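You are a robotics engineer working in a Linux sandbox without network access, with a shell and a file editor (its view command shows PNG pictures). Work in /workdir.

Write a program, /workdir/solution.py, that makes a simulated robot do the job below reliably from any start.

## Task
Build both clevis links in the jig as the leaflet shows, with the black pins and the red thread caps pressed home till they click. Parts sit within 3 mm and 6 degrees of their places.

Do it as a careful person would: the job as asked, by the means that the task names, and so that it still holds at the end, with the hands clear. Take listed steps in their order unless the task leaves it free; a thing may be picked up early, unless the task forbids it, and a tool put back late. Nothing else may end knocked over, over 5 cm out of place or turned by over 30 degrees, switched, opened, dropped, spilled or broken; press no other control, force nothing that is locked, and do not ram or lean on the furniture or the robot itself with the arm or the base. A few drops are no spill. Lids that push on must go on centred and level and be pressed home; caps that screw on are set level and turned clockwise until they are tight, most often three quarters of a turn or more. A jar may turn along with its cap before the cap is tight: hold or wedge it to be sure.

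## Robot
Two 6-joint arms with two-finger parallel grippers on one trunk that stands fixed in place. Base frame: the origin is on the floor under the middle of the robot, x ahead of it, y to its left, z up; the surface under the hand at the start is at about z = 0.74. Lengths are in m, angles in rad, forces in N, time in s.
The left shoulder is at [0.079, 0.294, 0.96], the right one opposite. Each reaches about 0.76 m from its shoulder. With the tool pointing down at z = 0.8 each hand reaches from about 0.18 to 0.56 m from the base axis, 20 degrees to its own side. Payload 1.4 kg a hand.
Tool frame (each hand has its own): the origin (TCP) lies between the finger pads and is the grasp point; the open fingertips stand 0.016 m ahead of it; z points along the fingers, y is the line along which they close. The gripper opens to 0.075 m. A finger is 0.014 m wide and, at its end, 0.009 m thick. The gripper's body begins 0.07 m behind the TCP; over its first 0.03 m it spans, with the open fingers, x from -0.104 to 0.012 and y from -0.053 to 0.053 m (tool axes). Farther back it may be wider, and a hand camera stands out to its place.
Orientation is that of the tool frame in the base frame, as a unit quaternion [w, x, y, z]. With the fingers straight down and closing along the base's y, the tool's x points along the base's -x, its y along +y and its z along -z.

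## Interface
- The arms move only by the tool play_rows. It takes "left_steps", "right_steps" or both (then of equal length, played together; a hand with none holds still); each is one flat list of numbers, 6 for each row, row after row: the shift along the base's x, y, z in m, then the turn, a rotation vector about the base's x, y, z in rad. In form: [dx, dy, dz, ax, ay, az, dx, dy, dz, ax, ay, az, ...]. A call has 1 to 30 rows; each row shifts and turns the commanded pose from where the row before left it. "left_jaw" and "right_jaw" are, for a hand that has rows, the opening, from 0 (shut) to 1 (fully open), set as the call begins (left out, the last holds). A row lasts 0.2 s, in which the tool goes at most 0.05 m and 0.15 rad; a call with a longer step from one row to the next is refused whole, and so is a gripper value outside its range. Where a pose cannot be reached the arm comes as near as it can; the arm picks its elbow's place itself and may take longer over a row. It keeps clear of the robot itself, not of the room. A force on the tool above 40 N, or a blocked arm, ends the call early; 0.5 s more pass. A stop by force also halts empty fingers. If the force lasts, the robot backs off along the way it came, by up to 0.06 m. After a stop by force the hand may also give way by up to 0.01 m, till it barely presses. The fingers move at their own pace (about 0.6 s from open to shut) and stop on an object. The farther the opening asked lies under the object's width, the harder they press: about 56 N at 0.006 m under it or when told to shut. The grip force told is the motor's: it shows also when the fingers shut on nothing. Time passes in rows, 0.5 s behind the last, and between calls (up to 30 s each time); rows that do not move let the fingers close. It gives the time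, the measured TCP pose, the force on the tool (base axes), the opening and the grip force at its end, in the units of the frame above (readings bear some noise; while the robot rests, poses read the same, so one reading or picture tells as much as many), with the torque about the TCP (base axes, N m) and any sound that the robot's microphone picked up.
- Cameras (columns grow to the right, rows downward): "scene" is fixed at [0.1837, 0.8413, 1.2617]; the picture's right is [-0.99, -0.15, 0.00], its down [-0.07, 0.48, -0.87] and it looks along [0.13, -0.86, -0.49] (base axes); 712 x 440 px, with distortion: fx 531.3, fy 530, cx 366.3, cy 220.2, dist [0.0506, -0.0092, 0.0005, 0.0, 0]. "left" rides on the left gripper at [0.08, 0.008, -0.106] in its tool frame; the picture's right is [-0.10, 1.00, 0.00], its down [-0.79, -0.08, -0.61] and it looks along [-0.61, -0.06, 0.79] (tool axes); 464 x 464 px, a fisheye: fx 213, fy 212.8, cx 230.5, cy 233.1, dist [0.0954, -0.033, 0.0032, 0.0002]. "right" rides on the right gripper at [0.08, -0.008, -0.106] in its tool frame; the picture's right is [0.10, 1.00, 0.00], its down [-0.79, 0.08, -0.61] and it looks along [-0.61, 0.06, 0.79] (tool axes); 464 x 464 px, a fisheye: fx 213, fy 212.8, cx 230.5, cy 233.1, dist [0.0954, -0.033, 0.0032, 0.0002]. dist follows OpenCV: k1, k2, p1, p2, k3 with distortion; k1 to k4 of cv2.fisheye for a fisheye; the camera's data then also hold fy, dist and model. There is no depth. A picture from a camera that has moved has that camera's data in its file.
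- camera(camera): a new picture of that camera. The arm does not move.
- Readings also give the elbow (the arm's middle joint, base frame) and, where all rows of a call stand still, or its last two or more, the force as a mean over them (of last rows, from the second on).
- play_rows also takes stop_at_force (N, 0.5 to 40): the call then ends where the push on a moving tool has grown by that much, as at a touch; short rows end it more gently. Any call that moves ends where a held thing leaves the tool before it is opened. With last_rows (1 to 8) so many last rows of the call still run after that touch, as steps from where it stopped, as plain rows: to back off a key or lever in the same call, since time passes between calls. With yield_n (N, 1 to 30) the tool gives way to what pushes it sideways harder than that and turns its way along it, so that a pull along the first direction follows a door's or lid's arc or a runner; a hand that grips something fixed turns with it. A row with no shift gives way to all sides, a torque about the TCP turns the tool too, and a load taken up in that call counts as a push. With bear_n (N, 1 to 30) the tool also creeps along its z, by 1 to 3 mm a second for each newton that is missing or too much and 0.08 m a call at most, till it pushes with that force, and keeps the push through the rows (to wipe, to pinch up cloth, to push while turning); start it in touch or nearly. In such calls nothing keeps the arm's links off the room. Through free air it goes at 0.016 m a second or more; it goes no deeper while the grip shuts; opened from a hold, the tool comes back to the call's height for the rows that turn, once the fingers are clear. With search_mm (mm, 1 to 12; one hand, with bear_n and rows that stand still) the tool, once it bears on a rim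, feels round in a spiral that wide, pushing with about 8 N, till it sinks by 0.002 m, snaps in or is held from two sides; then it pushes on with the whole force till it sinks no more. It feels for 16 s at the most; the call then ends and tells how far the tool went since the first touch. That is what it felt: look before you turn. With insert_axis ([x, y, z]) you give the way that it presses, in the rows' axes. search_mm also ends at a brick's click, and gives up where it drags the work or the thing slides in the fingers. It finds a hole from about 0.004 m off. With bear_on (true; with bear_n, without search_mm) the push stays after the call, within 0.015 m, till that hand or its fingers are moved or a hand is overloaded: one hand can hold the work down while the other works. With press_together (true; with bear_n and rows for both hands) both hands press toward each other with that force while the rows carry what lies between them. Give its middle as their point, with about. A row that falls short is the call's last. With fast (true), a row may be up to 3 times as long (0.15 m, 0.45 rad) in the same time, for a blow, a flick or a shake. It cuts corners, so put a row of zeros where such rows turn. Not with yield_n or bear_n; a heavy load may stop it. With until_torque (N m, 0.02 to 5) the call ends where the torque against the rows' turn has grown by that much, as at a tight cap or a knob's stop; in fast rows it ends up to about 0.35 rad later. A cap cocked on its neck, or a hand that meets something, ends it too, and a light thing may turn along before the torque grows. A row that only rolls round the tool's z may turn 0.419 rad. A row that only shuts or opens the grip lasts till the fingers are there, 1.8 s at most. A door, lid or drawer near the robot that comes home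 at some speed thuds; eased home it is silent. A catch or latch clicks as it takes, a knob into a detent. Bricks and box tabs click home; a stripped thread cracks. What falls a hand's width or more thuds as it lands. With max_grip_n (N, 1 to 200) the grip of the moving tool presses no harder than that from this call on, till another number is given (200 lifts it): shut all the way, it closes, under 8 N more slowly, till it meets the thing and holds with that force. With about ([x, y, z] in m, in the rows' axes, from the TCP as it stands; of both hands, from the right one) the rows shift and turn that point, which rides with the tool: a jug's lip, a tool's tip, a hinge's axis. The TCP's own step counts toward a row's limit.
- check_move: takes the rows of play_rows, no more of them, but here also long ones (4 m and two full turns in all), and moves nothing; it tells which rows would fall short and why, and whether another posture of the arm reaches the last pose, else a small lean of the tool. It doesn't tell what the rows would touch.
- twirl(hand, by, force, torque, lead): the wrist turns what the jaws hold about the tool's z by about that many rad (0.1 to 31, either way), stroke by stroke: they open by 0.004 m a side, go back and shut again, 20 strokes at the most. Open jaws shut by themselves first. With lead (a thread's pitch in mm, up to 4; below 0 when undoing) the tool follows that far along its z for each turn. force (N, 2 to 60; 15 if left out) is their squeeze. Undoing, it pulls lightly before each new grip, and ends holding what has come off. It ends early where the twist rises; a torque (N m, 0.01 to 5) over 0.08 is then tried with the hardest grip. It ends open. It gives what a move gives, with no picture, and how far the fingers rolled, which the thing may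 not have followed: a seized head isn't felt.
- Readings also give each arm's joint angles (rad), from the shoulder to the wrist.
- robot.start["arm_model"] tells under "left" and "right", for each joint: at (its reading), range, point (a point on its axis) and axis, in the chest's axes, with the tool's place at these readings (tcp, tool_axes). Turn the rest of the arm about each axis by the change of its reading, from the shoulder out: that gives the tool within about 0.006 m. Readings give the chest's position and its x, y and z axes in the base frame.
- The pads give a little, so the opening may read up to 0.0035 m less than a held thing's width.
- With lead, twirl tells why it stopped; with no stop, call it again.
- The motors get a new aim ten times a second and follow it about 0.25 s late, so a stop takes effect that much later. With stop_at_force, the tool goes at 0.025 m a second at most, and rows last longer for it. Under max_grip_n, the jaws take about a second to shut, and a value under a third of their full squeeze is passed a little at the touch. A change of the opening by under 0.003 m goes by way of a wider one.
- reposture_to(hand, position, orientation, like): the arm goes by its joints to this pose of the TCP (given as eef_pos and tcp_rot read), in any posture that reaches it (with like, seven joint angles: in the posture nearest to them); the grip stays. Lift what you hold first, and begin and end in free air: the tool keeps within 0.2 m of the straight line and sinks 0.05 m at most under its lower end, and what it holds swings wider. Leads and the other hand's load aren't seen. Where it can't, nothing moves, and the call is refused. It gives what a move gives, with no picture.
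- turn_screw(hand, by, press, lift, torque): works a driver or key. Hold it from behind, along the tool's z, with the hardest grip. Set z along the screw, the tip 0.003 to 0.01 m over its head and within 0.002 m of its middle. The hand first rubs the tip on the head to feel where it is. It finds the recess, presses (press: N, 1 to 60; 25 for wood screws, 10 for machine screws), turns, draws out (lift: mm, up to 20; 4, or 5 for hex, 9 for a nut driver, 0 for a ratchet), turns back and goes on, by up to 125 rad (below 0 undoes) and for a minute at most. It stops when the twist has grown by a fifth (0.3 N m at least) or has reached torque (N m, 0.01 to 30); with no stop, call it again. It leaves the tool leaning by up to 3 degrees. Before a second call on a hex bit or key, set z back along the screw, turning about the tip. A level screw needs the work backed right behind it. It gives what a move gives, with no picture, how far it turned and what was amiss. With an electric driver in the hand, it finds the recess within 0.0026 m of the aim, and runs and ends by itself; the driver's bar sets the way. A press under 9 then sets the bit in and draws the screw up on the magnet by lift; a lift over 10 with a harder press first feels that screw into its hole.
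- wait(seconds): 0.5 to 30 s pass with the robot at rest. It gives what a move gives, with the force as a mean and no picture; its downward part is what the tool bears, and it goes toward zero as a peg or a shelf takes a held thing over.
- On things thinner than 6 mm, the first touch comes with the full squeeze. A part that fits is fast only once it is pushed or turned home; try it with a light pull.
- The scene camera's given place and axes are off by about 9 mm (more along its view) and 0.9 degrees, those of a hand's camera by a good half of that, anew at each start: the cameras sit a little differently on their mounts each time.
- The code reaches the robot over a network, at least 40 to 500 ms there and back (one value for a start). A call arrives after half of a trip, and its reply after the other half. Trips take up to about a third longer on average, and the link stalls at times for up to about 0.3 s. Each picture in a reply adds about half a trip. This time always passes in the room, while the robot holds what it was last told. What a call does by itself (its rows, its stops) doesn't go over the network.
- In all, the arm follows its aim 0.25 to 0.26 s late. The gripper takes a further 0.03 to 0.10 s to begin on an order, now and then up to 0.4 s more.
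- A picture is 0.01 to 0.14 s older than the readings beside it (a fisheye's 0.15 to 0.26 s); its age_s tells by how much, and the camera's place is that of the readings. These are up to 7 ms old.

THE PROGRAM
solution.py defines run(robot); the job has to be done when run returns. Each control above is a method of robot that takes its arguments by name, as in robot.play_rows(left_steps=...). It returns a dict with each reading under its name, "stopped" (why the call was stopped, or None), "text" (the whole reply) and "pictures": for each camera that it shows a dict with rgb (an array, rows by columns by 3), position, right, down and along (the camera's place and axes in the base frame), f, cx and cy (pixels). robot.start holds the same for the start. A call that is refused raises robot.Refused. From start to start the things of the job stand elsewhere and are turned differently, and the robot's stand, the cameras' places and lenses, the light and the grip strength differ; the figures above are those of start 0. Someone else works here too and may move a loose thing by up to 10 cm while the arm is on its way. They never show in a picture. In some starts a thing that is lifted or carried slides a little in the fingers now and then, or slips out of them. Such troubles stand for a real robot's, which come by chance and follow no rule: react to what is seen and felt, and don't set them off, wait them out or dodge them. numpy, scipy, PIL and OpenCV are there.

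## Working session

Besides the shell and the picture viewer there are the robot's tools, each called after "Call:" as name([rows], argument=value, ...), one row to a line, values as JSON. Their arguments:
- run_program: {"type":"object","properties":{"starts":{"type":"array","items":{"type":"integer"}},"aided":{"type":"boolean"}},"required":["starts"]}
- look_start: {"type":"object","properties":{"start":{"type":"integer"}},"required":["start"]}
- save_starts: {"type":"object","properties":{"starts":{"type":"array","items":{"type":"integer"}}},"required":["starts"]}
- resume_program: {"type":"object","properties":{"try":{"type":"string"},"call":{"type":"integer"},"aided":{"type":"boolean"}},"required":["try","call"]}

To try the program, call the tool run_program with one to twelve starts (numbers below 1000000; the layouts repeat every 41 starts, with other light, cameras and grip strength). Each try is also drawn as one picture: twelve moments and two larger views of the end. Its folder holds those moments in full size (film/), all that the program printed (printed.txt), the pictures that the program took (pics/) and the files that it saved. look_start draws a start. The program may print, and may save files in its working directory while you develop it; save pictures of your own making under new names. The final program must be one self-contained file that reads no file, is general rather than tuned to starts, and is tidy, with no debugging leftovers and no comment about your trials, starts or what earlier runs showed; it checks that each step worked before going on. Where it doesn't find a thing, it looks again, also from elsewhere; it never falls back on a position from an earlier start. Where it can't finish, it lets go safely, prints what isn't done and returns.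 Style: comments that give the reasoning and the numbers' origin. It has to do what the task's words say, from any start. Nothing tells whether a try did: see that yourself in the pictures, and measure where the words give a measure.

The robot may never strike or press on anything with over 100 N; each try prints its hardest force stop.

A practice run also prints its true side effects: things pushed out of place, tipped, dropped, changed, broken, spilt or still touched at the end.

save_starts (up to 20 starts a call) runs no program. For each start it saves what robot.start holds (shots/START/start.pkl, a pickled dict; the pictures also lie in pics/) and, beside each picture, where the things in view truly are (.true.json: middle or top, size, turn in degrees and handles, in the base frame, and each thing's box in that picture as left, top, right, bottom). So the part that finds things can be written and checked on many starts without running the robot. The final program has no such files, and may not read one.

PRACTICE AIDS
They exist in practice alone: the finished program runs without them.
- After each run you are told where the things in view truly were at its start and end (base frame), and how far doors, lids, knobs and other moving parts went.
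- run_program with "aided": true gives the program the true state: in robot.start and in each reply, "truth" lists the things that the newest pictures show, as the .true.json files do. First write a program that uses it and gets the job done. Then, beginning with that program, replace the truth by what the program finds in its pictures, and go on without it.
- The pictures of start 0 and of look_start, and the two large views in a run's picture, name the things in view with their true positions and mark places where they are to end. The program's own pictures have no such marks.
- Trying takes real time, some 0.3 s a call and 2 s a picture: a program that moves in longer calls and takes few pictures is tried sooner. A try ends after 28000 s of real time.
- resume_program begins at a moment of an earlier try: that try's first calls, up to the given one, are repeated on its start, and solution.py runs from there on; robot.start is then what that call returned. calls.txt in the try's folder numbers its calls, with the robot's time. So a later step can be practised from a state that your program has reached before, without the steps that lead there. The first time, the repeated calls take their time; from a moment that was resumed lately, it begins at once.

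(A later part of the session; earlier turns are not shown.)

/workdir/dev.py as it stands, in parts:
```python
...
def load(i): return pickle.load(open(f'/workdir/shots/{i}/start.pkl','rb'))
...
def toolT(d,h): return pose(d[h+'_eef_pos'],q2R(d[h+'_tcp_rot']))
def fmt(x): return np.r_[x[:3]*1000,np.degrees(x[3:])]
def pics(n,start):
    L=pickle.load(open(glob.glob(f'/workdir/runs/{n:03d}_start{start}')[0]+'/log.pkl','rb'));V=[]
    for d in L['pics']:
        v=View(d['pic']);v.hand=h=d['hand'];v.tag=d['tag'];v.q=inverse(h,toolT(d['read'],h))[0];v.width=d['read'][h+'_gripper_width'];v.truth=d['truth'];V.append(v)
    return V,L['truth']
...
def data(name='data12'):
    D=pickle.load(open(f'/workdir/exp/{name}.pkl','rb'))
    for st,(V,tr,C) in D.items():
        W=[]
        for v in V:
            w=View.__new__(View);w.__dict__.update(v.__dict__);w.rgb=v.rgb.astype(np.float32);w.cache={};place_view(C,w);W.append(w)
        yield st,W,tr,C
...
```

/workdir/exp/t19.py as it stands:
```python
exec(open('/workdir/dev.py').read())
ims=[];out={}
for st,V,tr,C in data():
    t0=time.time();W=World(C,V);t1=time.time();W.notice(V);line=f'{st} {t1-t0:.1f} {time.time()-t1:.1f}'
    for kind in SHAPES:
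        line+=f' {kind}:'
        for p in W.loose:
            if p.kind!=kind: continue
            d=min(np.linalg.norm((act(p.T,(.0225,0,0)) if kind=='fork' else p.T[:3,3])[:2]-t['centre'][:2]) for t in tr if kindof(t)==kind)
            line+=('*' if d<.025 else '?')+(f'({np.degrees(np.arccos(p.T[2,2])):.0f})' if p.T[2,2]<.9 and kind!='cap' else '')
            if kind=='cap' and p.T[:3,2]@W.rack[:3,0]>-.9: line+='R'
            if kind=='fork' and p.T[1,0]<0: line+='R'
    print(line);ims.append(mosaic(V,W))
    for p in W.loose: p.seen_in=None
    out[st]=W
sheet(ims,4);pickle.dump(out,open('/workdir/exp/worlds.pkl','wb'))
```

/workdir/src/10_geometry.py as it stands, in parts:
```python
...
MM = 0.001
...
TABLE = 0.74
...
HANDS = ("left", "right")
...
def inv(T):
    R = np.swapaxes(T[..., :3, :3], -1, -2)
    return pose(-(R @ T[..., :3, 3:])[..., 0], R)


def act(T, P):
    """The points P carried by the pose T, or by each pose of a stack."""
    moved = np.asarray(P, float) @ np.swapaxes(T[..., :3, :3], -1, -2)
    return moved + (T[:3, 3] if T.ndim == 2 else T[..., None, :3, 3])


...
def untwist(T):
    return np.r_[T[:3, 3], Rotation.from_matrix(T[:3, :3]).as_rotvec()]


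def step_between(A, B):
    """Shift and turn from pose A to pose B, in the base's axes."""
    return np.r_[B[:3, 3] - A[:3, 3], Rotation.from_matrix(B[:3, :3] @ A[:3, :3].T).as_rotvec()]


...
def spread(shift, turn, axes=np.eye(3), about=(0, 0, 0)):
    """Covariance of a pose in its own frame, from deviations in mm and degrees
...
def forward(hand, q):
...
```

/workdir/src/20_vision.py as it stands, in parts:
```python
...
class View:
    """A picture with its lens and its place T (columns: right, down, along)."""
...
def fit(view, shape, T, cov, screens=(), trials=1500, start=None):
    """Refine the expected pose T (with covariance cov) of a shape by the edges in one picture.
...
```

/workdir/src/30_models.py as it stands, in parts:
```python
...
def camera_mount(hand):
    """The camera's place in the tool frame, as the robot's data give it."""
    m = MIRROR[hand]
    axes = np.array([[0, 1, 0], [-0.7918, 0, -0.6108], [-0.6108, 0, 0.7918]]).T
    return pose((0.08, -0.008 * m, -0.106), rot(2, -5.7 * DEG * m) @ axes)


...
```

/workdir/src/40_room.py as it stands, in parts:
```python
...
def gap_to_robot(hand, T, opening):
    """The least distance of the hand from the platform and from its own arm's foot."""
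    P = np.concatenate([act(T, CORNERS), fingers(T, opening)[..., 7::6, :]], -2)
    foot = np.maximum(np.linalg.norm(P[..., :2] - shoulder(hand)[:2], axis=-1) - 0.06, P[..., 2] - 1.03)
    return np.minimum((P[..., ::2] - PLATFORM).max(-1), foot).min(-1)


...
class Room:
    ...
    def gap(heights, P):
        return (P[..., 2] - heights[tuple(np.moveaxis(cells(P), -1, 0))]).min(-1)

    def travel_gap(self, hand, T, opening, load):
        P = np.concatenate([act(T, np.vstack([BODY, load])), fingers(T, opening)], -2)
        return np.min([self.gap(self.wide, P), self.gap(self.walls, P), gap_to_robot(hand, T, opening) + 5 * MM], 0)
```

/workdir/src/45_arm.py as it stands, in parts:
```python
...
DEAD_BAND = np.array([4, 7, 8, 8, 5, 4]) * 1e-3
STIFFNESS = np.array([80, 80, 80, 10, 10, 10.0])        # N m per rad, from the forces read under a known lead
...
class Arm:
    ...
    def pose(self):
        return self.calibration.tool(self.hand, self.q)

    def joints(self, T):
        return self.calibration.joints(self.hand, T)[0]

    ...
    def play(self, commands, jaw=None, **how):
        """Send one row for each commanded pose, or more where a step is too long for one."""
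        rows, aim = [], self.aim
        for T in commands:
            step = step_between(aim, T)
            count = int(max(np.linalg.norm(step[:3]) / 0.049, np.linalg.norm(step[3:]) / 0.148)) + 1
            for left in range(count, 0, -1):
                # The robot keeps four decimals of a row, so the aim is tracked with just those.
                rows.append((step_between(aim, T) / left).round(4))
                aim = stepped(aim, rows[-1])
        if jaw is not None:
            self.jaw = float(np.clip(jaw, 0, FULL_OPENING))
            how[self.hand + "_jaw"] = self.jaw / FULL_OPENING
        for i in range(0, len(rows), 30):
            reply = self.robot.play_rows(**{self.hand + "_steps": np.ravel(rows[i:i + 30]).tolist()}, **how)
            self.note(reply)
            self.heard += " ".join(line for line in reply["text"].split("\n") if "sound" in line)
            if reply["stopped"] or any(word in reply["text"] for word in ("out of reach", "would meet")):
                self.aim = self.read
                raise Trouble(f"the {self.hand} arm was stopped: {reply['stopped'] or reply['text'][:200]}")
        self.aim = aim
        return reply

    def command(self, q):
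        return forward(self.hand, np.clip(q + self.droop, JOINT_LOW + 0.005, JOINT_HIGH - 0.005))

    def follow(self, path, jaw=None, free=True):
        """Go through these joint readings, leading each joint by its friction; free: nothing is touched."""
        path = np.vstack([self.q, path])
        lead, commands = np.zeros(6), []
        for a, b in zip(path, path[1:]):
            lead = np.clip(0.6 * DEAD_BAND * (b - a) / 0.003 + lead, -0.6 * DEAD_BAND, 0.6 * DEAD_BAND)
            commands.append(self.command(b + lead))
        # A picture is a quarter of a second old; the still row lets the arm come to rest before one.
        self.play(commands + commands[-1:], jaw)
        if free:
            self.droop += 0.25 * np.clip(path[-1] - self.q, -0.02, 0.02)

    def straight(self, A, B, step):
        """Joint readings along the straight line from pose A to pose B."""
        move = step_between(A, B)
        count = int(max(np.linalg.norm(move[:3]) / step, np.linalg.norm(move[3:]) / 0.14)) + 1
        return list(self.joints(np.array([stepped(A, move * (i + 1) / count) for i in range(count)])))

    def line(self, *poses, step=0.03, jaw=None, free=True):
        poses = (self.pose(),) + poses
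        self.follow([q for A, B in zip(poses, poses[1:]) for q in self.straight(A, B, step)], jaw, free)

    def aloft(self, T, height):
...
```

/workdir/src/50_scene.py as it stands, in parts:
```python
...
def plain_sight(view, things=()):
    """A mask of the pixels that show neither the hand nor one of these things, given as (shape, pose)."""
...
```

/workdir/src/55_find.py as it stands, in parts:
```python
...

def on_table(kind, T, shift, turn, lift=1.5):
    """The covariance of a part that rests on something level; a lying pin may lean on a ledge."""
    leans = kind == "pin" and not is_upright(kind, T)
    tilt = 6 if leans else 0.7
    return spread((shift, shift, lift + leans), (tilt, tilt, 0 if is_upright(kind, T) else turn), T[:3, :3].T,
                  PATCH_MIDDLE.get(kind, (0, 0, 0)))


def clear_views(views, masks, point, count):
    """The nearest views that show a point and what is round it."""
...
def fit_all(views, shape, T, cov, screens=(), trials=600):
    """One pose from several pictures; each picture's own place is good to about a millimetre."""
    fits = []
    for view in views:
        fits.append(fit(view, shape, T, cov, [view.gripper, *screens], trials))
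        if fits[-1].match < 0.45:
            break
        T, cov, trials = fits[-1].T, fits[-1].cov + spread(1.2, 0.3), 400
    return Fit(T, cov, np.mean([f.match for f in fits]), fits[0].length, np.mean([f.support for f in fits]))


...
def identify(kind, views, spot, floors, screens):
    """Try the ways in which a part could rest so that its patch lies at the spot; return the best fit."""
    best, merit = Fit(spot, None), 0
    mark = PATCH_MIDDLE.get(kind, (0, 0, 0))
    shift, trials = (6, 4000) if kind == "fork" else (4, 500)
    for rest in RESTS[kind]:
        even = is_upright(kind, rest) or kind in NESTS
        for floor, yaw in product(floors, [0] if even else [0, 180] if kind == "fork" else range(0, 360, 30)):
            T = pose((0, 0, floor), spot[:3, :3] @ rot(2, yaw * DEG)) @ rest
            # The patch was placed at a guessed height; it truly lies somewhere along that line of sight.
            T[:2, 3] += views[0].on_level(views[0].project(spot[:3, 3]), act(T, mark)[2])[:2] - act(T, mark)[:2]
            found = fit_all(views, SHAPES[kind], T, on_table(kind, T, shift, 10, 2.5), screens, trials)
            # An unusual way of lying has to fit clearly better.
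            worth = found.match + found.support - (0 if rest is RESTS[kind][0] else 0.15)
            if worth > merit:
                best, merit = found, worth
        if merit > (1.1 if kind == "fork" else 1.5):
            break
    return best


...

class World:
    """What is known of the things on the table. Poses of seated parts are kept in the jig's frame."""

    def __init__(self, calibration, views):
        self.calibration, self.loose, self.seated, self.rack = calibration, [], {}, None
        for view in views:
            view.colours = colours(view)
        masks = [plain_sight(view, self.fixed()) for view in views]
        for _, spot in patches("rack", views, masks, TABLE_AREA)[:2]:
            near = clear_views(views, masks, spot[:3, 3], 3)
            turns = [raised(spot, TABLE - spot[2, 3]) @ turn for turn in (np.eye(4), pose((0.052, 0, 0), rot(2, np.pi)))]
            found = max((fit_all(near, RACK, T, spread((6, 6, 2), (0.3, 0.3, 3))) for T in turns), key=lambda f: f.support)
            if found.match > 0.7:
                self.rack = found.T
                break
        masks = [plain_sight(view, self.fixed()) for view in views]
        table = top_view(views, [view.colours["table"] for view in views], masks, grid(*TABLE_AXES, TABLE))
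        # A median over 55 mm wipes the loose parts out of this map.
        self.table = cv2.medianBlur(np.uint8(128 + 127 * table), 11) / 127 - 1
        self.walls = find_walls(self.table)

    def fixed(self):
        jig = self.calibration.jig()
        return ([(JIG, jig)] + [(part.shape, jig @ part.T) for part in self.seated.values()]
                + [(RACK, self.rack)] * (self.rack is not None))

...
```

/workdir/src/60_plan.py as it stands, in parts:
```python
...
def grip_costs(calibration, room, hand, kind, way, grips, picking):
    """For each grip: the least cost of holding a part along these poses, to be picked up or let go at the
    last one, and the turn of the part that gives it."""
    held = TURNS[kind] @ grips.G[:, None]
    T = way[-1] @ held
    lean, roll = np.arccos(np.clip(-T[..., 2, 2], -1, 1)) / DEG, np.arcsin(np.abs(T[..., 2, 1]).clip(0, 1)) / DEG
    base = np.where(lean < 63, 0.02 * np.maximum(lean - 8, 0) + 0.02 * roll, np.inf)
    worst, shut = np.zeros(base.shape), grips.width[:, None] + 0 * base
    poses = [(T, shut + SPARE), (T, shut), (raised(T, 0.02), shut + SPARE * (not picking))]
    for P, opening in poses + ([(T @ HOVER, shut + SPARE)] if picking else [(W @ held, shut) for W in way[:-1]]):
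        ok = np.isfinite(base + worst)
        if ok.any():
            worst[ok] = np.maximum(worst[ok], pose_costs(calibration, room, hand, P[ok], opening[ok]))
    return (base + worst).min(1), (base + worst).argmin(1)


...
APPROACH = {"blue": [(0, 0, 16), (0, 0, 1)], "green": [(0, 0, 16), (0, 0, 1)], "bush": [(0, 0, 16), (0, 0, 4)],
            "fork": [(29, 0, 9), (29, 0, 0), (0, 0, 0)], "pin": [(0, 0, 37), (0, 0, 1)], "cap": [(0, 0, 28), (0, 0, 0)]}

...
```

View /workdir/v/a.png

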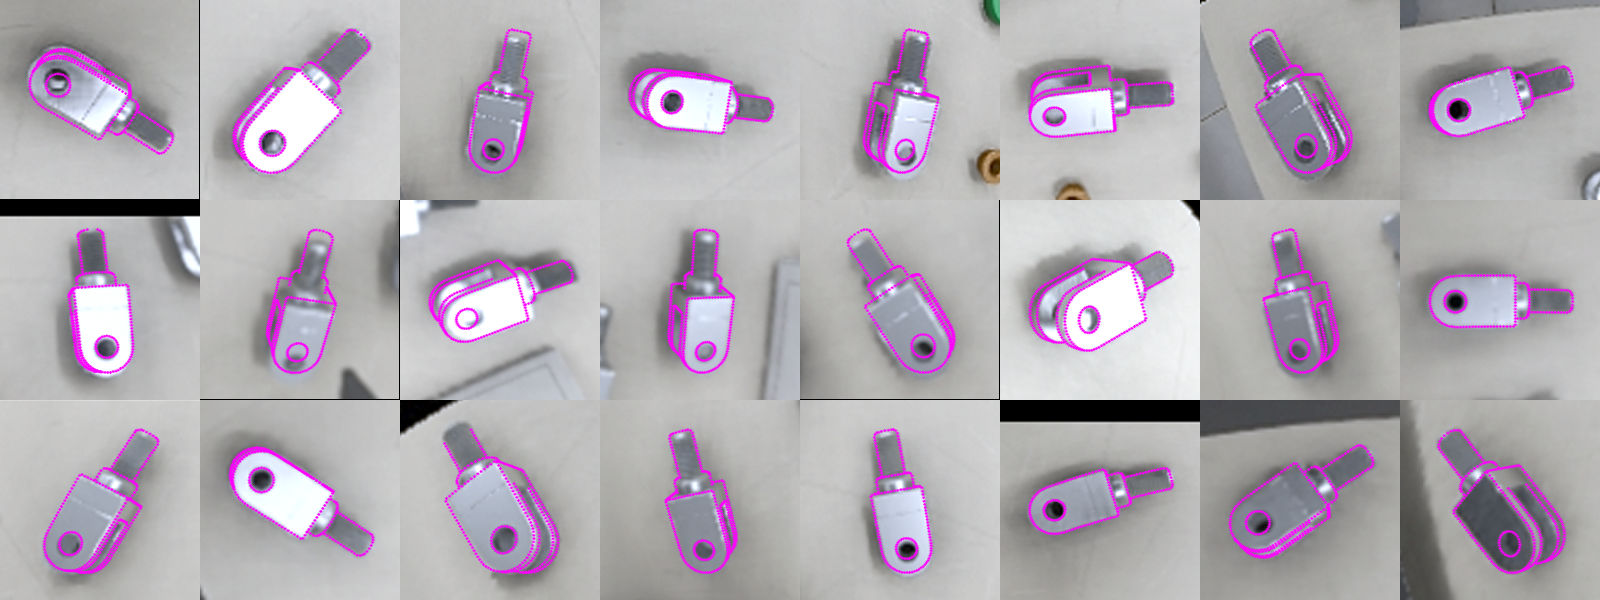

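```bash
cd /workdir && export OMP_NUM_THREADS=1 && cat > exp/t25.py <<'E'
exec(open('/workdir/dev.py').read())
WW=pickle.load(open('/workdir/exp/worlds.pkl','rb'));ims=[];S={};done=set()
for st,V,tr,C in data():
    W=WW[st];M=[plain_sight(v,W.fixed()[:1]) for v in V]
    for t in tr:
        if t['name'] not in done: done.add(t['name']);print(t)
    for p in W.loose:
        if p.kind=='pin' and p.T[2,2]<.9: continue
        z0=TABLE+(0.014 if p.kind=='cap' else RESTS[p.kind][0][2,3])
        for v in clear_views(V,M,p.T[:3,3],3):
            f=fit(v,p.shape,p.T,on_table(p.kind,p.T,10,3,10),[v.gripper],600)
            if f.match>.75: S.setdefault(p.kind,[]).append(((v.T[2,3]-z0)/(v.T[2,3]-f.T[2,3])-1,np.linalg.norm(v.T[:3,3]-f.T[:3,3]),np.linalg.norm(f.T[:2,3]-C.x[48:50]),st))
for k,s in S.items():
    s=np.array(s);print(k,len(s),'scale %% med %.2f sd %.2f'%(100*np.median(s[:,0]),100*s[:,0].std()),'near %.2f far %.2f'%tuple(100*np.median(s[m,0]) for m in (s[:,1]<np.median(s[:,1]),s[:,1]>=np.median(s[:,1]))),'dist %.3f'%np.median(s[:,1]),'by start',np.array([100*np.median(s[s[:,3]==st,0]) for st in np.unique(s[:,3])]).round(1))
E
python3 exp/t25.py; cat exp/ba2.py | head -80
```

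```text
{'name': 'blue link bar', 'centre': [0.537, 0.057, 0.745], 'size': [0.146, 0.025, 0.009], 'yaw': -58.0, 'tilt': 0, 'foot_top_z': [0.74, 0.749]}
{'name': 'bronze bush', 'centre': [0.439, -0.2, 0.745], 'size': [0.02, 0.019, 0.011], 'yaw': 27.0, 'tilt': 0, 'foot_top_z': [0.74, 0.751]}
{'name': 'steel clevis fork', 'centre': [0.332, 0.321, 0.752], 'size': [0.024, 0.025, 0.07], 'yaw': 69.0, 'tilt': 90, 'foot_top_z': [0.74, 0.764]}
{'name': 'green link bar', 'centre': [0.636, 0.068, 0.745], 'size': [0.122, 0.025, 0.009], 'yaw': -90.0, 'tilt': 0, 'foot_top_z': [0.74, 0.749]}
{'name': 'black lock pin', 'centre': [0.555, -0.065, 0.761], 'size': [0.018, 0.018, 0.043], 'yaw': -19.0, 'tilt': 0, 'foot_top_z': [0.74, 0.783]}
{'name': 'red thread cap', 'centre': [0.5, -0.13, 0.754], 'size': [0.017, 0.016, 0.022], 'yaw': -91.0, 'tilt': 89, 'foot_top_z': [0.746, 0.762]}
blue 24 scale % med -1.26 sd 1.44 near -0.75 far -1.97 dist 0.312 by start [-3.2 -1.  -0.3 -0.3 -1.4 -0.5 -2.  -0.5 -1.5 -3.9]
green 23 scale % med -1.45 sd 1.00 near -1.46 far -1.24 dist 0.371 by start [-1.7 -3.  -1.5 -0.8 -2.2 -0.6 -0.6 -1.  -1. ]
bush 108 scale % med -0.85 sd 1.49 near -0.45 far -1.35 dist 0.289 by start [ 1.6 -0.9 -1.4 -1.5 -0.9 -0.4 -1.   1.1 -1.5 -0.8 -1.  -1.1]
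fork 122 scale % med -2.59 sd 1.12 near -2.87 far -2.34 dist 0.297 by start [-2.  -2.6 -3.  -3.1 -1.7 -2.4 -2.7 -2.5 -2.5 -2.3 -2.7 -2.1]
pin 130 scale % med -1.39 sd 0.80 near -1.95 far -1.16 dist 0.291 by start [-0.6 -1.5 -1.5 -2.3 -2.1 -0.8 -1.4 -0.8 -1.1 -1.8 -1.3 -1.5]
cap 144 scale % med -1.97 sd 1.02 near -2.16 far -1.88 dist 0.292 by start [-1.  -2.8 -1.9 -4.  -2.6 -3.3 -2.3 -1.1 -2.  -1.7 -2.1 -2. ]
exec(open('/workdir/dev.py').read())
from scipy.spatial import cKDTree
def arc(cx,r,a0,a1,n):
    a=np.radians(np.linspace(a0,a1,n));return np.c_[cx+r*np.cos(a),r*np.sin(a)]
def prism(xy,z0,z1): return np.vstack([np.c_[xy,np.full(len(xy),z)] for z in(z0,z1)])
def fork(p,g=1.5):
    s=Shape();ear=np.vstack([arc(0,p['w'],90,270,11),[(p['xb'],-p['w']),(p['xb'],p['w'])]])
    s.piece(prism(ear,p['s'],p['h']),0,0,g).piece(prism(ear,-p['h'],-p['s']),0,0,g)
    s.piece(box((p['xs'],p['xb']-.02),(.02-p['w'],p['w']-.02),(.02-p['h'],p['h']-.02)),0,gap=g)
    s.piece(lathe([(p['rc'],p['xb']),(p['rc'],p['xc']-1),(p['rc']-1,p['xc'])],0,n=16),0,gap=g)
    s.piece(lathe([(p['rs'],p['xc']),(p['rs'],p['xe']-1.2),(p['rs']-1.2,p['xe'])],0,n=16),0,gap=g)
    return s.ring((0,0,p['h']),p['rh'],0,n=14)
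def bush(p,g=1.5):
    s=Shape((1,0,-1)).piece(lathe([(p['rf'],5.5-p['t']),(p['rf'],5.5)]),1,gap=g).piece(lathe([(p['rb']-p['c'],-p['lo']),(p['rb'],p['c']-p['lo']),(p['rb'],5.5-p['t'])]),1,gap=g)
    return s.ring((0,0,5.5),p['ri'],-1,n=16)
def pin(p,g=1.5):
    s=Shape().piece(lathe([(p['r']-p['c2'],p['z0']),(p['r'],p['z0']+p['c2']),(p['r'],p['z1']-p['c']),(p['r']-p['c'],p['z1'])]),-1,gap=g)
    s.piece(lathe([(p['rt'],-p['lo']),(p['rs'],2-p['lo']),(p['rs'],p['z0'])],n=16),0,gap=g)
    return s.ring((0,0,21.5),p['rd'],1,n=12)
def cap(p,g=1.5): return Shape((1,-1,0)).piece(lathe([(p['r'],-p['l']),(p['r'],p['l']-p['c']),(p['r']-p['c'],p['l'])]),1,gap=g)
def bar(p,g=1.5):
    s=Shape(p['ch']).piece(box((-p['e'],p['e']),(-p['w'],p['w']),(-p['h'],p['h'])),1,gap=g)
    for e in(1,-1):
        s.piece(lathe([(p['r'],-p['h']),(p['r'],p['h'])],at=(e*p['e'],0,0)),1,gap=g)
        s.ring((e*p['e'],0,p['h']),p['ri'],-1,n=16).ring((e*p['peg'],0,p['h']),p['rp'],-1,n=10)
    return s
def ba(fn,p,free,obs,iters=4,reach=2.5):
    "obs: [view,T,cov0,T0,screens]"
    for it in range(iters):
        S=fn(p);M=S.marks;tree=cKDTree(M[:,:3]);dP=[]
        key=lambda R:np.c_[R[:,:3],R[:,15]*1e-3]
        for k in free:
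            q=dict(p);q[k]+=.002;M2=fn(q).marks;i=cKDTree(key(M2)).query(key(M))[1];d=(M2[i,:3]-M[:,:3])/.002;d[np.linalg.norm(d,axis=1)>3e-3]=0;dP.append(d/MM)
        dP=np.stack(dP,-1);n=len(free);N=n+1+6*len(obs);H=np.eye(N);H[:n,:n]*=.2;g=np.zeros(N);res=[];Bs=[]
        for j,(v,T,cov,T0,scr) in enumerate(obs):
            o=Outline(v,S,T,scr);off,h=o.offsets(reach);F=np.einsum('ni,nij->nj',o.normal,o.flow);B=root(cov);Bs.append(B)
            J=np.zeros((len(off),N));J[:,:n]=np.einsum('ni,nik->nk',F[:,:3]*MM,dP[tree.query(o.P)[1]]);J[:,n]=.1*np.sign(h);J[:,n+1+6*j:n+7+6*j]=F@B
            w=o.length/8/.09*h**2/(h**2+25)/(1+(off/.6)**2);H+=J.T@(J*w[:,None]);g+=J.T@(w*off);res.append(off[np.abs(h)>3])
            g[n+1+6*j:n+7+6*j]-=np.linalg.lstsq(B,untwist(inv(T0)@T),rcond=1e-6)[0]
        x=np.linalg.solve(H,g);p=dict(p)
        for a,k in enumerate(free): p[k]+=x[a]
        for j,o in enumerate(obs): o[1]=o[1]@twist(Bs[j]@x[n+1+6*j:n+7+6*j])
    print({k:round(float(p[k]),2) for k in free},'bias',round(x[n]*.1,2),'med',np.median(np.abs(np.concatenate(res))).round(2),len(obs))
    return p
P=dict(steel=(fork,dict(w=12.3,h=12,s=6.5,xb=26,xs=16,rc=8.5,xc=33,rs=6,xe=57.5,rh=5.2),'h s xb xs rc xc rs xe rh'),
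 bronze=(bush,dict(rf=9.8,t=2,rb=7.5,c=1,lo=5.5,ri=5.3),'t rb lo ri'),
 black=(pin,dict(r=9,z0=7,z1=20.5,c=2,c2=.5,rs=4.8,rt=3.8,lo=21.5,rd=4),'z0 z1 c rs lo rd'),
 red=(cap,dict(r=8.25,l=11,c=1),'r c'),
 blue=(bar,dict(ch=(-1,0,1),e=60,w=9,h=4.5,r=12.7,ri=7.7,peg=16,rp=4),'w h r ri peg rp'),
 green=(bar,dict(ch=(-.7,1,-.3),e=48,w=9,h=4.5,r=12.7,ri=7.7,peg=9,rp=4),'w h r ri peg rp'))
def truepose(t):
    y=t['yaw']*DEG;n=t['name'].split()[0];c=np.array(t['centre'])
    if n=='steel': return pose(c,rot(2,y))@pose((-.0225,0,0))
    if n=='red': return pose(c,rot(2,y)@rot(0,np.pi/2))
    return pose(c,rot(2,y))
if __name__=='__main__':
    D=pickle.load(open('/workdir/exp/data10.pkl','rb'));ims=[]
    for st,(V,tr,C) in D.items():
        for v in V: v.rgb=v.rgb.astype(np.float32)
        for h in HANDS:
            W=[v for v in V if v.hand==h]
            if W:
                c=table_colour([v for v in W if v.tag=='survey'])
                for v in W: v.rgb*=180/c
    for name,(fn,p,free) in P.items():
        obs=[];S=fn(p)
        for st,(V,tr,C) in D.items():
            for v in V:
                if v.tag.startswith(name) and ('steel'==name or 'red'==name or 'True' not in v.tag):
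                    t=min([t for t in tr if t['name'].startswith(name)],key=lambda t:np.linalg.norm(v.tool[:2,3]-t['centre'][:2]));T=truepose(t)
                    rd=name in('bronze','black');scr=[(gripper(v.width),v.tool,.002)]
                    cov=spread((7,7,2),(.5,.5,0 if rd else 1.5),T[:3,:3].T);f=fit(v,S,T,cov,scr,4000)
                    if f.match>.5: obs.append([v,f.T,cov,T,scr])
        p=ba(fn,p,free.split(),obs,5);S=fn(p)
        ims+=[show(o[0],S,o[1],240,o[4],1.2) for o in obs[::max(1,len(obs)//8)][:8 if name not in('blue','green') else 4]]
    sheet(ims,8)
```

```bash
cd /workdir && export OMP_NUM_THREADS=1 && python3 - <<'E'
exec(open('dev.py').read())
for i in (0,3,7):
    s=load(i)
    for h in HANDS:
        v=View(s['pictures'][h]);print(fmt(untwist(inv(camera_mount(h))@inv(toolT(s,h))@v.T)))
print({k:v for k,v in s['pictures']['left'].items() if k!='rgb'});print({k:v for k,v in s.items() if k not in('pictures','arm_model','text')})
L=pickle.load(open(glob.glob('runs/012_start3')[0]+'/log.pkl','rb'));print(L['texts'][5])
E
cat runs/012_start3/calls.txt | head -8; ls runs/012_start3 runs/012_start3/pics | head -20; du -sh runs; df -h /workdir | tail -1
```

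```text
[-0.42  0.14  0.05 -0.09  0.09 -0.12]
[-0.86  0.76  0.72 -0.1  -0.03  0.09]
[-0.62  0.88  0.78 -0.07  0.16 -0.03]
[ 1.11  0.81  0.92 -0.15  0.    0.07]
[ 0.1   0.23  0.28 -0.09  0.16 -0.11]
[-0.64 -0.27  0.4  -0.14 -0.03  0.08]
{'position': array([0.22, 0.42, 1.07]), 'right': array([0.09, 1.  , 0.01]), 'down': array([ 0.78, -0.08,  0.62]), 'along': array([ 0.61, -0.05, -0.79]), 'f': 213.0, 'cx': 230.5, 'cy': 233.1, 'fy': 212.8, 'dist': array([ 0.1 , -0.03,  0.  ,  0.  ]), 'model': 'fisheye', 'age_s': 0.21}
{'stopped': None, 'time': 0.0, 'left_eef_pos': [0.2962, 0.4089, 0.962], 'left_tcp_rot': [0.003, -0.002, 1.0, 0.004], 'left_force': [-0.1, 0.0, -0.1], 'left_moment': [0.01, 0.0, -0.01], 'left_gripper_width': 0.075, 'left_grasp_force': 0.1, 'left_joint angles': [-0.368, 0.105, 0.0, 1.785, 1.243, 1.576, -0.365], 'left_elbow': [0.0994, 0.3163, 1.2249], 'right_eef_pos': [0.322, -0.2274, 0.9636], 'right_tcp_rot': [-0.002, 0.001, 1.0, 0.002], 'right_force': [0.0, -0.3, 0.3], 'right_moment': [0.0, 0.03, 0.02], 'right_gripper_width': 0.0749, 'right_grasp_force': 0.0, 'right_joint angles': [0.23, 0.166, 0.0, 1.712, 1.267, 1.567, 0.234], 'right_elbow': [0.1194, -0.2865, 1.2189], 'chest position': [0.0001, 0.0001, 0.9599], 'chest axes': [[1.0, -0.0002, 0.0], [0.0002, 1.0, 0.0], [0.0, 0.0, 1.0]]}
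(9, 'survey', {'left_jaw': 0.26666666666666666}, "time: 14.0\nleft_eef_pos: [0.3612, 0.097, 0.8748]\nleft_tcp_rot: [0.009, 0.767, 0.642, 0.001]\nleft_force: [-1.6, 1.4, 0.3]\nleft_moment: [0.01, 0.01, 0.01]\nleft_gripper_width: 0.0197\nleft_grasp_force: 0.1\nleft_joint angles: [0.696, 0.469, 0.0, 1.663, 0.99, 1.569, -1.051]\nleft_elbow: [0.168, 0.211, 1.1956]\nright_eef_pos: [0.2929, -0.3284, 1.0824]\nright_tcp_rot: [0.225, 0.041, 0.974, -0.012]\nright_force: [0.0, 0.8, -0.6]\nright_moment: [0.01, -0.02, -0.02]\nright_gripper_width: 0.0752\nright_grasp_force: 0.1\nright_joint angles: [-0.124, -0.307, 0.0, 1.684, 1.311, 1.557, -0.037]\nright_elbow: [0.0008, -0.2896, 1.211]\nleft joints allow a turn about the tool's z of: [0.873, -3.316]\nchest position: [0.0, 0.0001, 0.9601]\nchest axes: [[1.0, 0.0, 0.0], [0.0, 1.0, 0.0], [0.0, 0.0, 1.0]]")
1 2.0 s play_rows
2 3.9 s play_rows
3 6.0 s play_rows
4 6.2 s camera
5 8.1 s play_rows
6 8.5 s camera
7 12.0 s play_rows
8 12.2 s camera
runs/012_start3:
calls.txt
film
film.png
log.pkl
pics
printed.txt
solution.py

runs/012_start3/pics:
000_left.json
000_left.png
000_right.json
000_right.png
000_scene.json
000_scene.png
005_left.json
005_left.png
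007_left.json
007_left.png
578M	runs
/dev/vda        252G  2.4G   79G   3% /
```

```bash
cd /workdir && export OMP_NUM_THREADS=1 && python3 - <<'E'
exec(open('dev.py').read())
for st in (3,7,11,12):
  V,_=pics(12,st)
  for h in HANDS:
    d=np.array([fmt(untwist(inv(camera_mount(h))@inv(forward(h,v.q))@v.T)) for v in V if v.hand==h]);print(st,h,np.median(d,0).round(3),d.std(0))
L=pickle.load(open(glob.glob('runs/012_start3')[0]+'/log.pkl','rb'));print({k:(v.tolist() if hasattr(v,'tolist') else v) for k,v in L['pics'][0]['pic'].items() if k!='rgb'})
E
```

```text
3 left [-0.3   0.68  0.69 -0.09  0.12 -0.05] [0.4  0.23 0.14 0.04 0.07 0.03]
3 right [ 1.12  0.74  0.83 -0.05 -0.01  0.11] [0.69 0.37 0.29 0.04 0.05 0.04]
7 left [ 0.1  -0.05  0.22 -0.07  0.13 -0.08] [0.32 0.21 0.2  0.07 0.04 0.06]
7 right [-0.73 -0.46 -0.09 -0.13 -0.    0.09] [0.86 0.37 0.5  0.03 0.06 0.06]
11 left [-0.74  0.39  0.45 -0.06  0.05 -0.12] [0.3  0.22 0.22 0.07 0.04 0.06]
11 right [-0.21  0.84  1.05 -0.01 -0.08  0.08] [0.59 0.54 0.42 0.06 0.05 0.04]
12 left [-0.1   0.73  0.65 -0.09  0.07 -0.14] [0.36 0.23 0.37 0.05 0.05 0.05]
12 right [ 0.74  0.11  0.11 -0.14 -0.08  0.09] [0.23 0.51 0.46 0.06 0.05 0.04]
{'position': [0.2428, 0.3284, 1.0443], 'right': [0.0935, 0.9954, -0.0213], 'down': [0.9175, -0.0778, 0.3902], 'along': [0.3867, -0.0561, -0.9205], 'f': 213.0, 'cx': 230.5, 'cy': 233.1, 'fy': 212.8, 'dist': [0.0954, -0.033, 0.0032, 0.0002], 'model': 'fisheye', 'age_s': 0.174}
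```

```bash
cd /workdir && export OMP_NUM_THREADS=1 && cat exp/t17.py && python3 - <<'E'
exec(open('dev.py').read())
for st in (3,7):
  L=pickle.load(open(glob.glob(f'runs/012_start{st}')[0]+'/log.pkl','rb'))
  for d in L['pics']:
    h=d['hand'];r=d['read'];J=forward(h,np.delete(r[h+'_joint angles'],2));E=toolT(r,h);P=View(d['pic']).T@inv(camera_mount(h))
    print(st,h[0],'E-J',fmt(step_between(J,E)),'P-J',fmt(step_between(J,P)),'P-E',fmt(step_between(E,P))[:3],np.array(r['chest position'])*1000)
E
```

```text
exec(open('/workdir/dev.py').read())
__name__='x'
def truepose(t):
    y=t['yaw']*DEG;n=t['name'].split()[0];c=np.array(t['centre'])
    if n=='steel': return pose(c,rot(2,y))@pose((-.0225,0,0))
    if n=='red': return pose(c,rot(2,y)@rot(0,np.pi/2))
    return pose(c,rot(2,y))
out={}
for st in (3,4,7,8,11,12,14,16,19,20,27,28):
    V,tr=pics(12,st);C=Calibration();t=time.time()
    for h in HANDS:
        W=[v for v in V if v.hand==h];c=table_colour(W)
        for v in W: v.balance(c)
    ok=calibrate(C,V);E=[];Z=[]
    for v in V:
        f=fit(v,JIG,C.jig(),spread(2,.5),[v.gripper])
        if f.match>.65 and f.length>350: E.append(fmt(step_between(v.tool,C.jig()@inv(f.T)@v.tool)))
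        for t_ in tr:
            n=t_['name'].split()[0]
            if n in('blue','green') and np.linalg.norm(v.T[:2,3]-t_['centre'][:2])<.3:
                T=truepose(t_);f=fit(v,SHAPES[n],T,spread((8,8,5),(.3,.3,2)),[v.gripper],3000)
                if f.match>.75 and f.length>120: Z.append(np.r_[(f.T[:3,3]-np.r_[T[:2,3],.7445])*1e3,np.sqrt(f.cov[2,2])*1e3])
    print(st,ok,len(E),(C.x[48:]*[1e3,1e3,1e3,57.3]).round(1),np.sqrt((np.array(E)**2).mean(0)),'bars',len(Z),Z and (np.mean(Z,0).round(1),np.std(Z,0).round(1)[:3]))
    for v in V: v.cache={};v.rgb=v.rgb.astype(np.float16)
    out[st]=(V,tr,C)
pickle.dump(out,open('/workdir/exp/data12.pkl','wb'))
3 l E-J [-0.01  0.1  -0.13 -0.01 -0.03  0.09] P-J [ 1.34 -0.29 -0.42  0.09 -0.12  0.14] P-E [ 1.35 -0.39 -0.28] [  0.    0.1 960.1]
3 l E-J [ 0.25 -0.07 -0.15 -0.01 -0.01  0.01] P-J [ 0.95 -0.47 -0.07  0.02 -0.13  0.15] P-E [ 0.71 -0.4   0.08] [  0.    0.1 960.1]
3 l E-J [-0.02 -0.11  0.14 -0.02 -0.03  0.03] P-J [ 0.44 -1.12  0.04 -0.04  0.01  0.11] P-E [ 0.46 -1.01 -0.1 ] [  0.    0.1 960.1]
3 l E-J [-0.51 -0.3  -0.37  0.08  0.05 -0.04] P-J [-0.55 -1.31 -0.65  0.01  0.12  0.02] P-E [-0.03 -1.02 -0.28] [  0.    0.1 960.1]
3 l E-J [ 0.2  -0.11  0.39  0.03 -0.12 -0.06] P-J [ 1.2  -0.4   0.45  0.04 -0.13  0.07] P-E [ 1.01 -0.29  0.07] [  0.    0.1 960.1]
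3 l E-J [-0.31 -0.34 -0.14 -0.05  0.07 -0.12] P-J [ 0.76 -0.06 -0.    0.12  0.02  0.03] P-E [1.07 0.28 0.14] [  0.    0.1 960.1]
3 l E-J [-0.07  0.02 -0.23 -0.01  0.02 -0.08] P-J [ 1.03 -0.25 -0.38  0.07 -0.06  0.08] P-E [ 1.1  -0.27 -0.15] [  0.    0.1 960.1]
3 r E-J [ 0.17 -0.05 -0.18  0.01 -0.01  0.05] P-J [ 1.25  1.47 -0.53  0.09 -0.1  -0.09] P-E [ 1.08  1.52 -0.35] [  0.    0.1 960.1]
3 r E-J [-0.03  0.35 -0.46  0.01 -0.01  0.04] P-J [ 0.63  1.5  -0.44  0.11 -0.03 -0.04] P-E [0.65 1.16 0.02] [  0.    0.1 960.1]
3 r E-J [ 0.22 -0.24 -0.17  0.04  0.03 -0.14] P-J [ 0.28  1.87 -0.15  0.12  0.04 -0.17] P-E [0.06 2.11 0.01] [  0.    0.1 960.1]
3 r E-J [ 0.28  0.07 -0.05  0.06 -0.    0.04] P-J [ 0.48  1.96 -0.19  0.2   0.01 -0.1 ] P-E [ 0.2   1.89 -0.14] [  0.    0.1 960.1]
3 r E-J [-0.34  0.22 -0.03 -0.    0.01  0.05] P-J [ 0.31  2.01  0.07  0.14  0.02 -0.01] P-E [0.65 1.79 0.11] [  0.    0.1 960.1]
3 r E-J [ 0.06 -0.04  0.17  0.05  0.03 -0.05] P-J [ 1.09  0.64  0.08 -0.    0.   -0.15] P-E [ 1.03  0.69 -0.09] [  0.    0.1 960.1]
3 r E-J [ 0.07  0.1   0.52  0.01 -0.13 -0.1 ] P-J [ 1.09  1.62  0.23  0.09 -0.1  -0.19] P-E [ 1.01  1.52 -0.29] [  0.    0.1 960.1]
7 l E-J [ 0.16 -0.08  0.09  0.05 -0.06  0.01] P-J [ 0.68  0.51 -0.18  0.08 -0.18  0.12] P-E [ 0.52  0.59 -0.27] [  0.1   0.1 959.9]
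7 l E-J [ 0.   -0.15  0.23 -0.05  0.04  0.03] P-J [ 0.3   0.22  0.46 -0.02 -0.13  0.15] P-E [0.3  0.37 0.23] [  0.1   0.1 959.9]
7 l E-J [-0.29  0.02  0.01  0.04  0.09 -0.01] P-J [-0.29 -0.17 -0.39 -0.03  0.02  0.14] P-E [ 0.   -0.19 -0.4 ] [  0.1   0.1 959.9]
7 l E-J [-0.11 -0.07 -0.43 -0.09  0.1   0.  ] P-J [-0.3  -0.06 -0.49 -0.03  0.09  0.17] P-E [-0.2   0.   -0.07] [  0.1   0.1 959.9]
7 l E-J [-0.13 -0.65  0.13 -0.03 -0.02 -0.15] P-J [ 0.08 -0.09  0.2  -0.03 -0.09  0.  ] P-E [0.21 0.56 0.07] [  0.1   0.1 959.9]
7 l E-J [-0.04  0.21 -0.33  0.14  0.06 -0.08] P-J [ 0.43  1.02 -0.11  0.15 -0.09  0.15] P-E [0.46 0.81 0.22] [  0.1   0.1 959.9]
7 l E-J [ 0.31 -0.19  0.33 -0.1  -0.07 -0.02] P-J [ 0.56  0.26 -0.18  0.05 -0.15  0.14] P-E [ 0.26  0.44 -0.51] [  0.1   0.1 959.9]
7 r E-J [-0.15 -0.01  0.23 -0.04 -0.07 -0.05] P-J [ 0.27 -0.82 -0.48  0.07 -0.18 -0.12] P-E [ 0.42 -0.81 -0.71] [  0.1   0.1 959.9]
7 r E-J [ 0.15  0.22 -0.13 -0.02  0.05  0.02] P-J [-0.12 -0.73  0.01  0.09 -0.09 -0.02] P-E [-0.27 -0.95  0.14] [  0.1   0.1 959.9]
7 r E-J [-0.21 -0.14 -0.48 -0.06  0.04  0.  ] P-J [-0.87 -1.1  -0.5   0.08  0.09 -0.07] P-E [-0.65 -0.96 -0.02] [  0.1   0.1 959.9]
7 r E-J [-0.45  0.15 -0.12 -0.1   0.15  0.04] P-J [-1.28 -0.35 -0.22  0.14  0.1  -0.02] P-E [-0.84 -0.5  -0.1 ] [  0.1   0.1 959.9]
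7 r E-J [ 0.03  0.09 -0.23  0.    0.01  0.07] P-J [-0.49 -0.09 -0.25  0.12 -0.07  0.01] P-E [-0.52 -0.18 -0.02] [  0.1   0.1 959.9]
7 r E-J [-0.01  0.22 -0.02  0.05  0.05 -0.01] P-J [ 0.18 -1.02 -0.16 -0.   -0.07 -0.01] P-E [ 0.18 -1.24 -0.14] [  0.1   0.1 959.9]
7 r E-J [-0.23  0.56  0.07  0.11  0.01  0.02] P-J [ 0.09 -0.26 -0.49  0.07 -0.12  0.03] P-E [ 0.33 -0.82 -0.56] [  0.1   0.1 959.9]
```

```bash
cd /workdir
python3 - <<'E'
import re
p='/workdir/src/45_arm.py';s=open(p).read()
s=s.replace('''    def follow(self, path, jaw=None, free=True):
        """Go through these joint readings, leading each joint by its friction; free: nothing is touched."""
        path = np.vstack([self.q, path])
        lead, commands = np.zeros(6), []
        for a, b in zip(path, path[1:]):
            lead = np.clip(0.6 * DEAD_BAND * (b - a) / 0.003 + lead, -0.6 * DEAD_BAND, 0.6 * DEAD_BAND)
            commands.append(self.command(b + lead))
        # A picture is a quarter of a second old; the still row lets the arm come to rest before one.
        self.play(commands + commands[-1:], jaw)
        if free:
            self.droop += 0.25 * np.clip(path[-1] - self.q, -0.02, 0.02)
''','''    def follow(self, path, jaw=None, learn=0.25):
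        """Go through these joint readings, leading each joint by its friction. The share `learn` of what
        is missed at the end counts as droop from then on; it has to be 0 if something is touched."""
        path = np.vstack([self.q, path])
        lead, commands = np.zeros(6), []
        for a, b in zip(path, path[1:]):
            lead = np.clip(0.6 * DEAD_BAND * (b - a) / 0.003 + lead, -0.6 * DEAD_BAND, 0.6 * DEAD_BAND)
            commands.append(self.command(b + lead))
        # A picture is a quarter of a second old; the still row lets the arm come to rest before one.
        self.play(commands + commands[-1:], jaw)
        self.droop += learn * np.clip(path[-1] - self.q, -0.02, 0.02)
''')
s=s.replace('''    def line(self, *poses, step=0.03, jaw=None, free=True):
        poses = (self.pose(),) + poses
        self.follow([q for A, B in zip(poses, poses[1:]) for q in self.straight(A, B, step)], jaw, free)
''','''    def line(self, *poses, step=0.03, jaw=None, learn=0.25):
        poses = (self.pose(),) + poses
        self.follow([q for A, B in zip(poses, poses[1:]) for q in self.straight(A, B, step)], jaw, learn)

    def settle(self, T, tolerance=0.6 * MM):
        """Friction leaves each small move about half a millimetre off, so it is tried a few times."""
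        for _ in range(3):
            miss = step_between(self.pose(), T)
            say("   settle", fmt(miss))  #dbg
            if max(np.linalg.norm(miss[:3]), 0.05 * np.linalg.norm(miss[3:])) < tolerance:
                break
            self.line(T, step=0.005, learn=0.5)

    def lead(self, q, force, point):
        """How far the commands have to lead the joints for a point on the tool to push with this force."""
        at = act(forward(self.hand, q + 1e-4 * np.eye(7, 6, -1)), [point])[:, 0]
        return (at[1:] - at[0]) @ force * 1e4 / STIFFNESS

    def press(self, T, force, point, rows=4):
        """Head for T and build up a push there. Leading each joint by its own share keeps the soft wrist
        from bending aside, as it would if the tool were only told to go deeper."""
        start, q = self.q, self.joints(T)
        self.follow(np.linspace(start, q + self.lead(q, force, point), rows + 1)[1:], learn=0)

    def relax(self):
        self.play([self.command(self.q)] * 2)

    def grip(self, opening, **how):
        self.play([self.aim] * 2, opening, **how)
''')
s=s.replace('''            self.heard += " ".join(line for line in reply["text"].split("\\n") if "sound" in line)
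''','''            self.heard += str(reply.get("sound", ""))
''')
open(p,'w').write(s)
p='/workdir/src/40_room.py';s=open(p).read()
s=s.replace('''        return np.min([self.gap(self.wide, P), self.gap(self.walls, P), gap_to_robot(hand, T, opening) + 5 * MM], 0)''','''        # A standing pin, the tallest part, may have been put anywhere meanwhile.
        return np.min([self.gap(self.wide, P), self.gap(self.walls, P), P[..., 2].min(-1) - TABLE - 40 * MM,
                       gap_to_robot(hand, T, opening) + 5 * MM], 0)''')
open(p,'w').write(s)
p='/workdir/src/55_find.py';s=open(p).read()
s=s.replace("def on_table(kind, T, shift, turn, lift=1.5):","def on_table(kind, T, shift, turn, lift=0.4):")
s=s.replace("    return spread((shift, shift, lift + leans)","    return spread((shift, shift, lift + 2 * leans)")
s=s.replace("fits[-1].cov + spread(1.2, 0.3), 400","fits[-1].cov + spread((1.5, 1.5, 0.2), 0.3, T[:3, :3].T), 400")
s=s.replace("on_table(kind, T, shift, 10, 2.5)","on_table(kind, T, shift, 10)")
s=s.replace("spread((6, 6, 2), (0.3, 0.3, 3))","spread((6, 6, 0.4), (0.3, 0.3, 3))")
s=s.replace("\n\n\n\n\nclass World","\n\n\nclass World")
open(p,'w').write(s)
p='/workdir/src/60_plan.py';s=open(p).read()
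s=s.replace("grips.width[:, None] + 0 * base","grips.width[:, None] + np.zeros_like(base)")
s=s.replace('"fork": [(29, 0, 9), (29, 0, 0), (0, 0, 0)]','"fork": [(38, 0, 9), (38, 0, 0), (0, 0, 0)]')
open(p,'w').write(s)
E
export OMP_NUM_THREADS=1; python3 exp/t19.py
```

```text
3 3.7 10.8 blue:* green:* bush:**** fork:**** pin:**?* cap:***?
4 2.7 10.8 blue:* green:* bush:**** fork:**** pin:?*** cap:**?*
7 2.6 9.4 blue:* green:* bush:**** fork:**** pin:***? cap:*?**
8 2.6 11.3 blue:* green:* bush:**** fork:**** pin:*?** cap:?***
11 3.3 11.2 blue:* green:* bush:**** fork:**** pin:?*** cap:**?*
12 2.7 10.5 blue:* green:* bush:**** fork:**** pin:?***(91) cap:*?**
14 2.8 10.4 blue:* green:* bush:**** fork:**** pin:?*** cap:?***
16 2.8 13.4 blue:* green:* bush:**** fork:**** pin:?** cap:***?
19 2.7 10.0 blue:* green:* bush:**** fork:**** pin:*?** cap:*?**
20 2.8 12.0 blue:* green:* bush:**** fork:**** pin:*?**(86) cap:*?**
27 3.8 12.7 blue:* green:* bush:**** fork:**** pin:**?* cap:***?
28 5.1 13.2 blue:* green:* bush:**** fork:**** pin:?*** cap:?***
```

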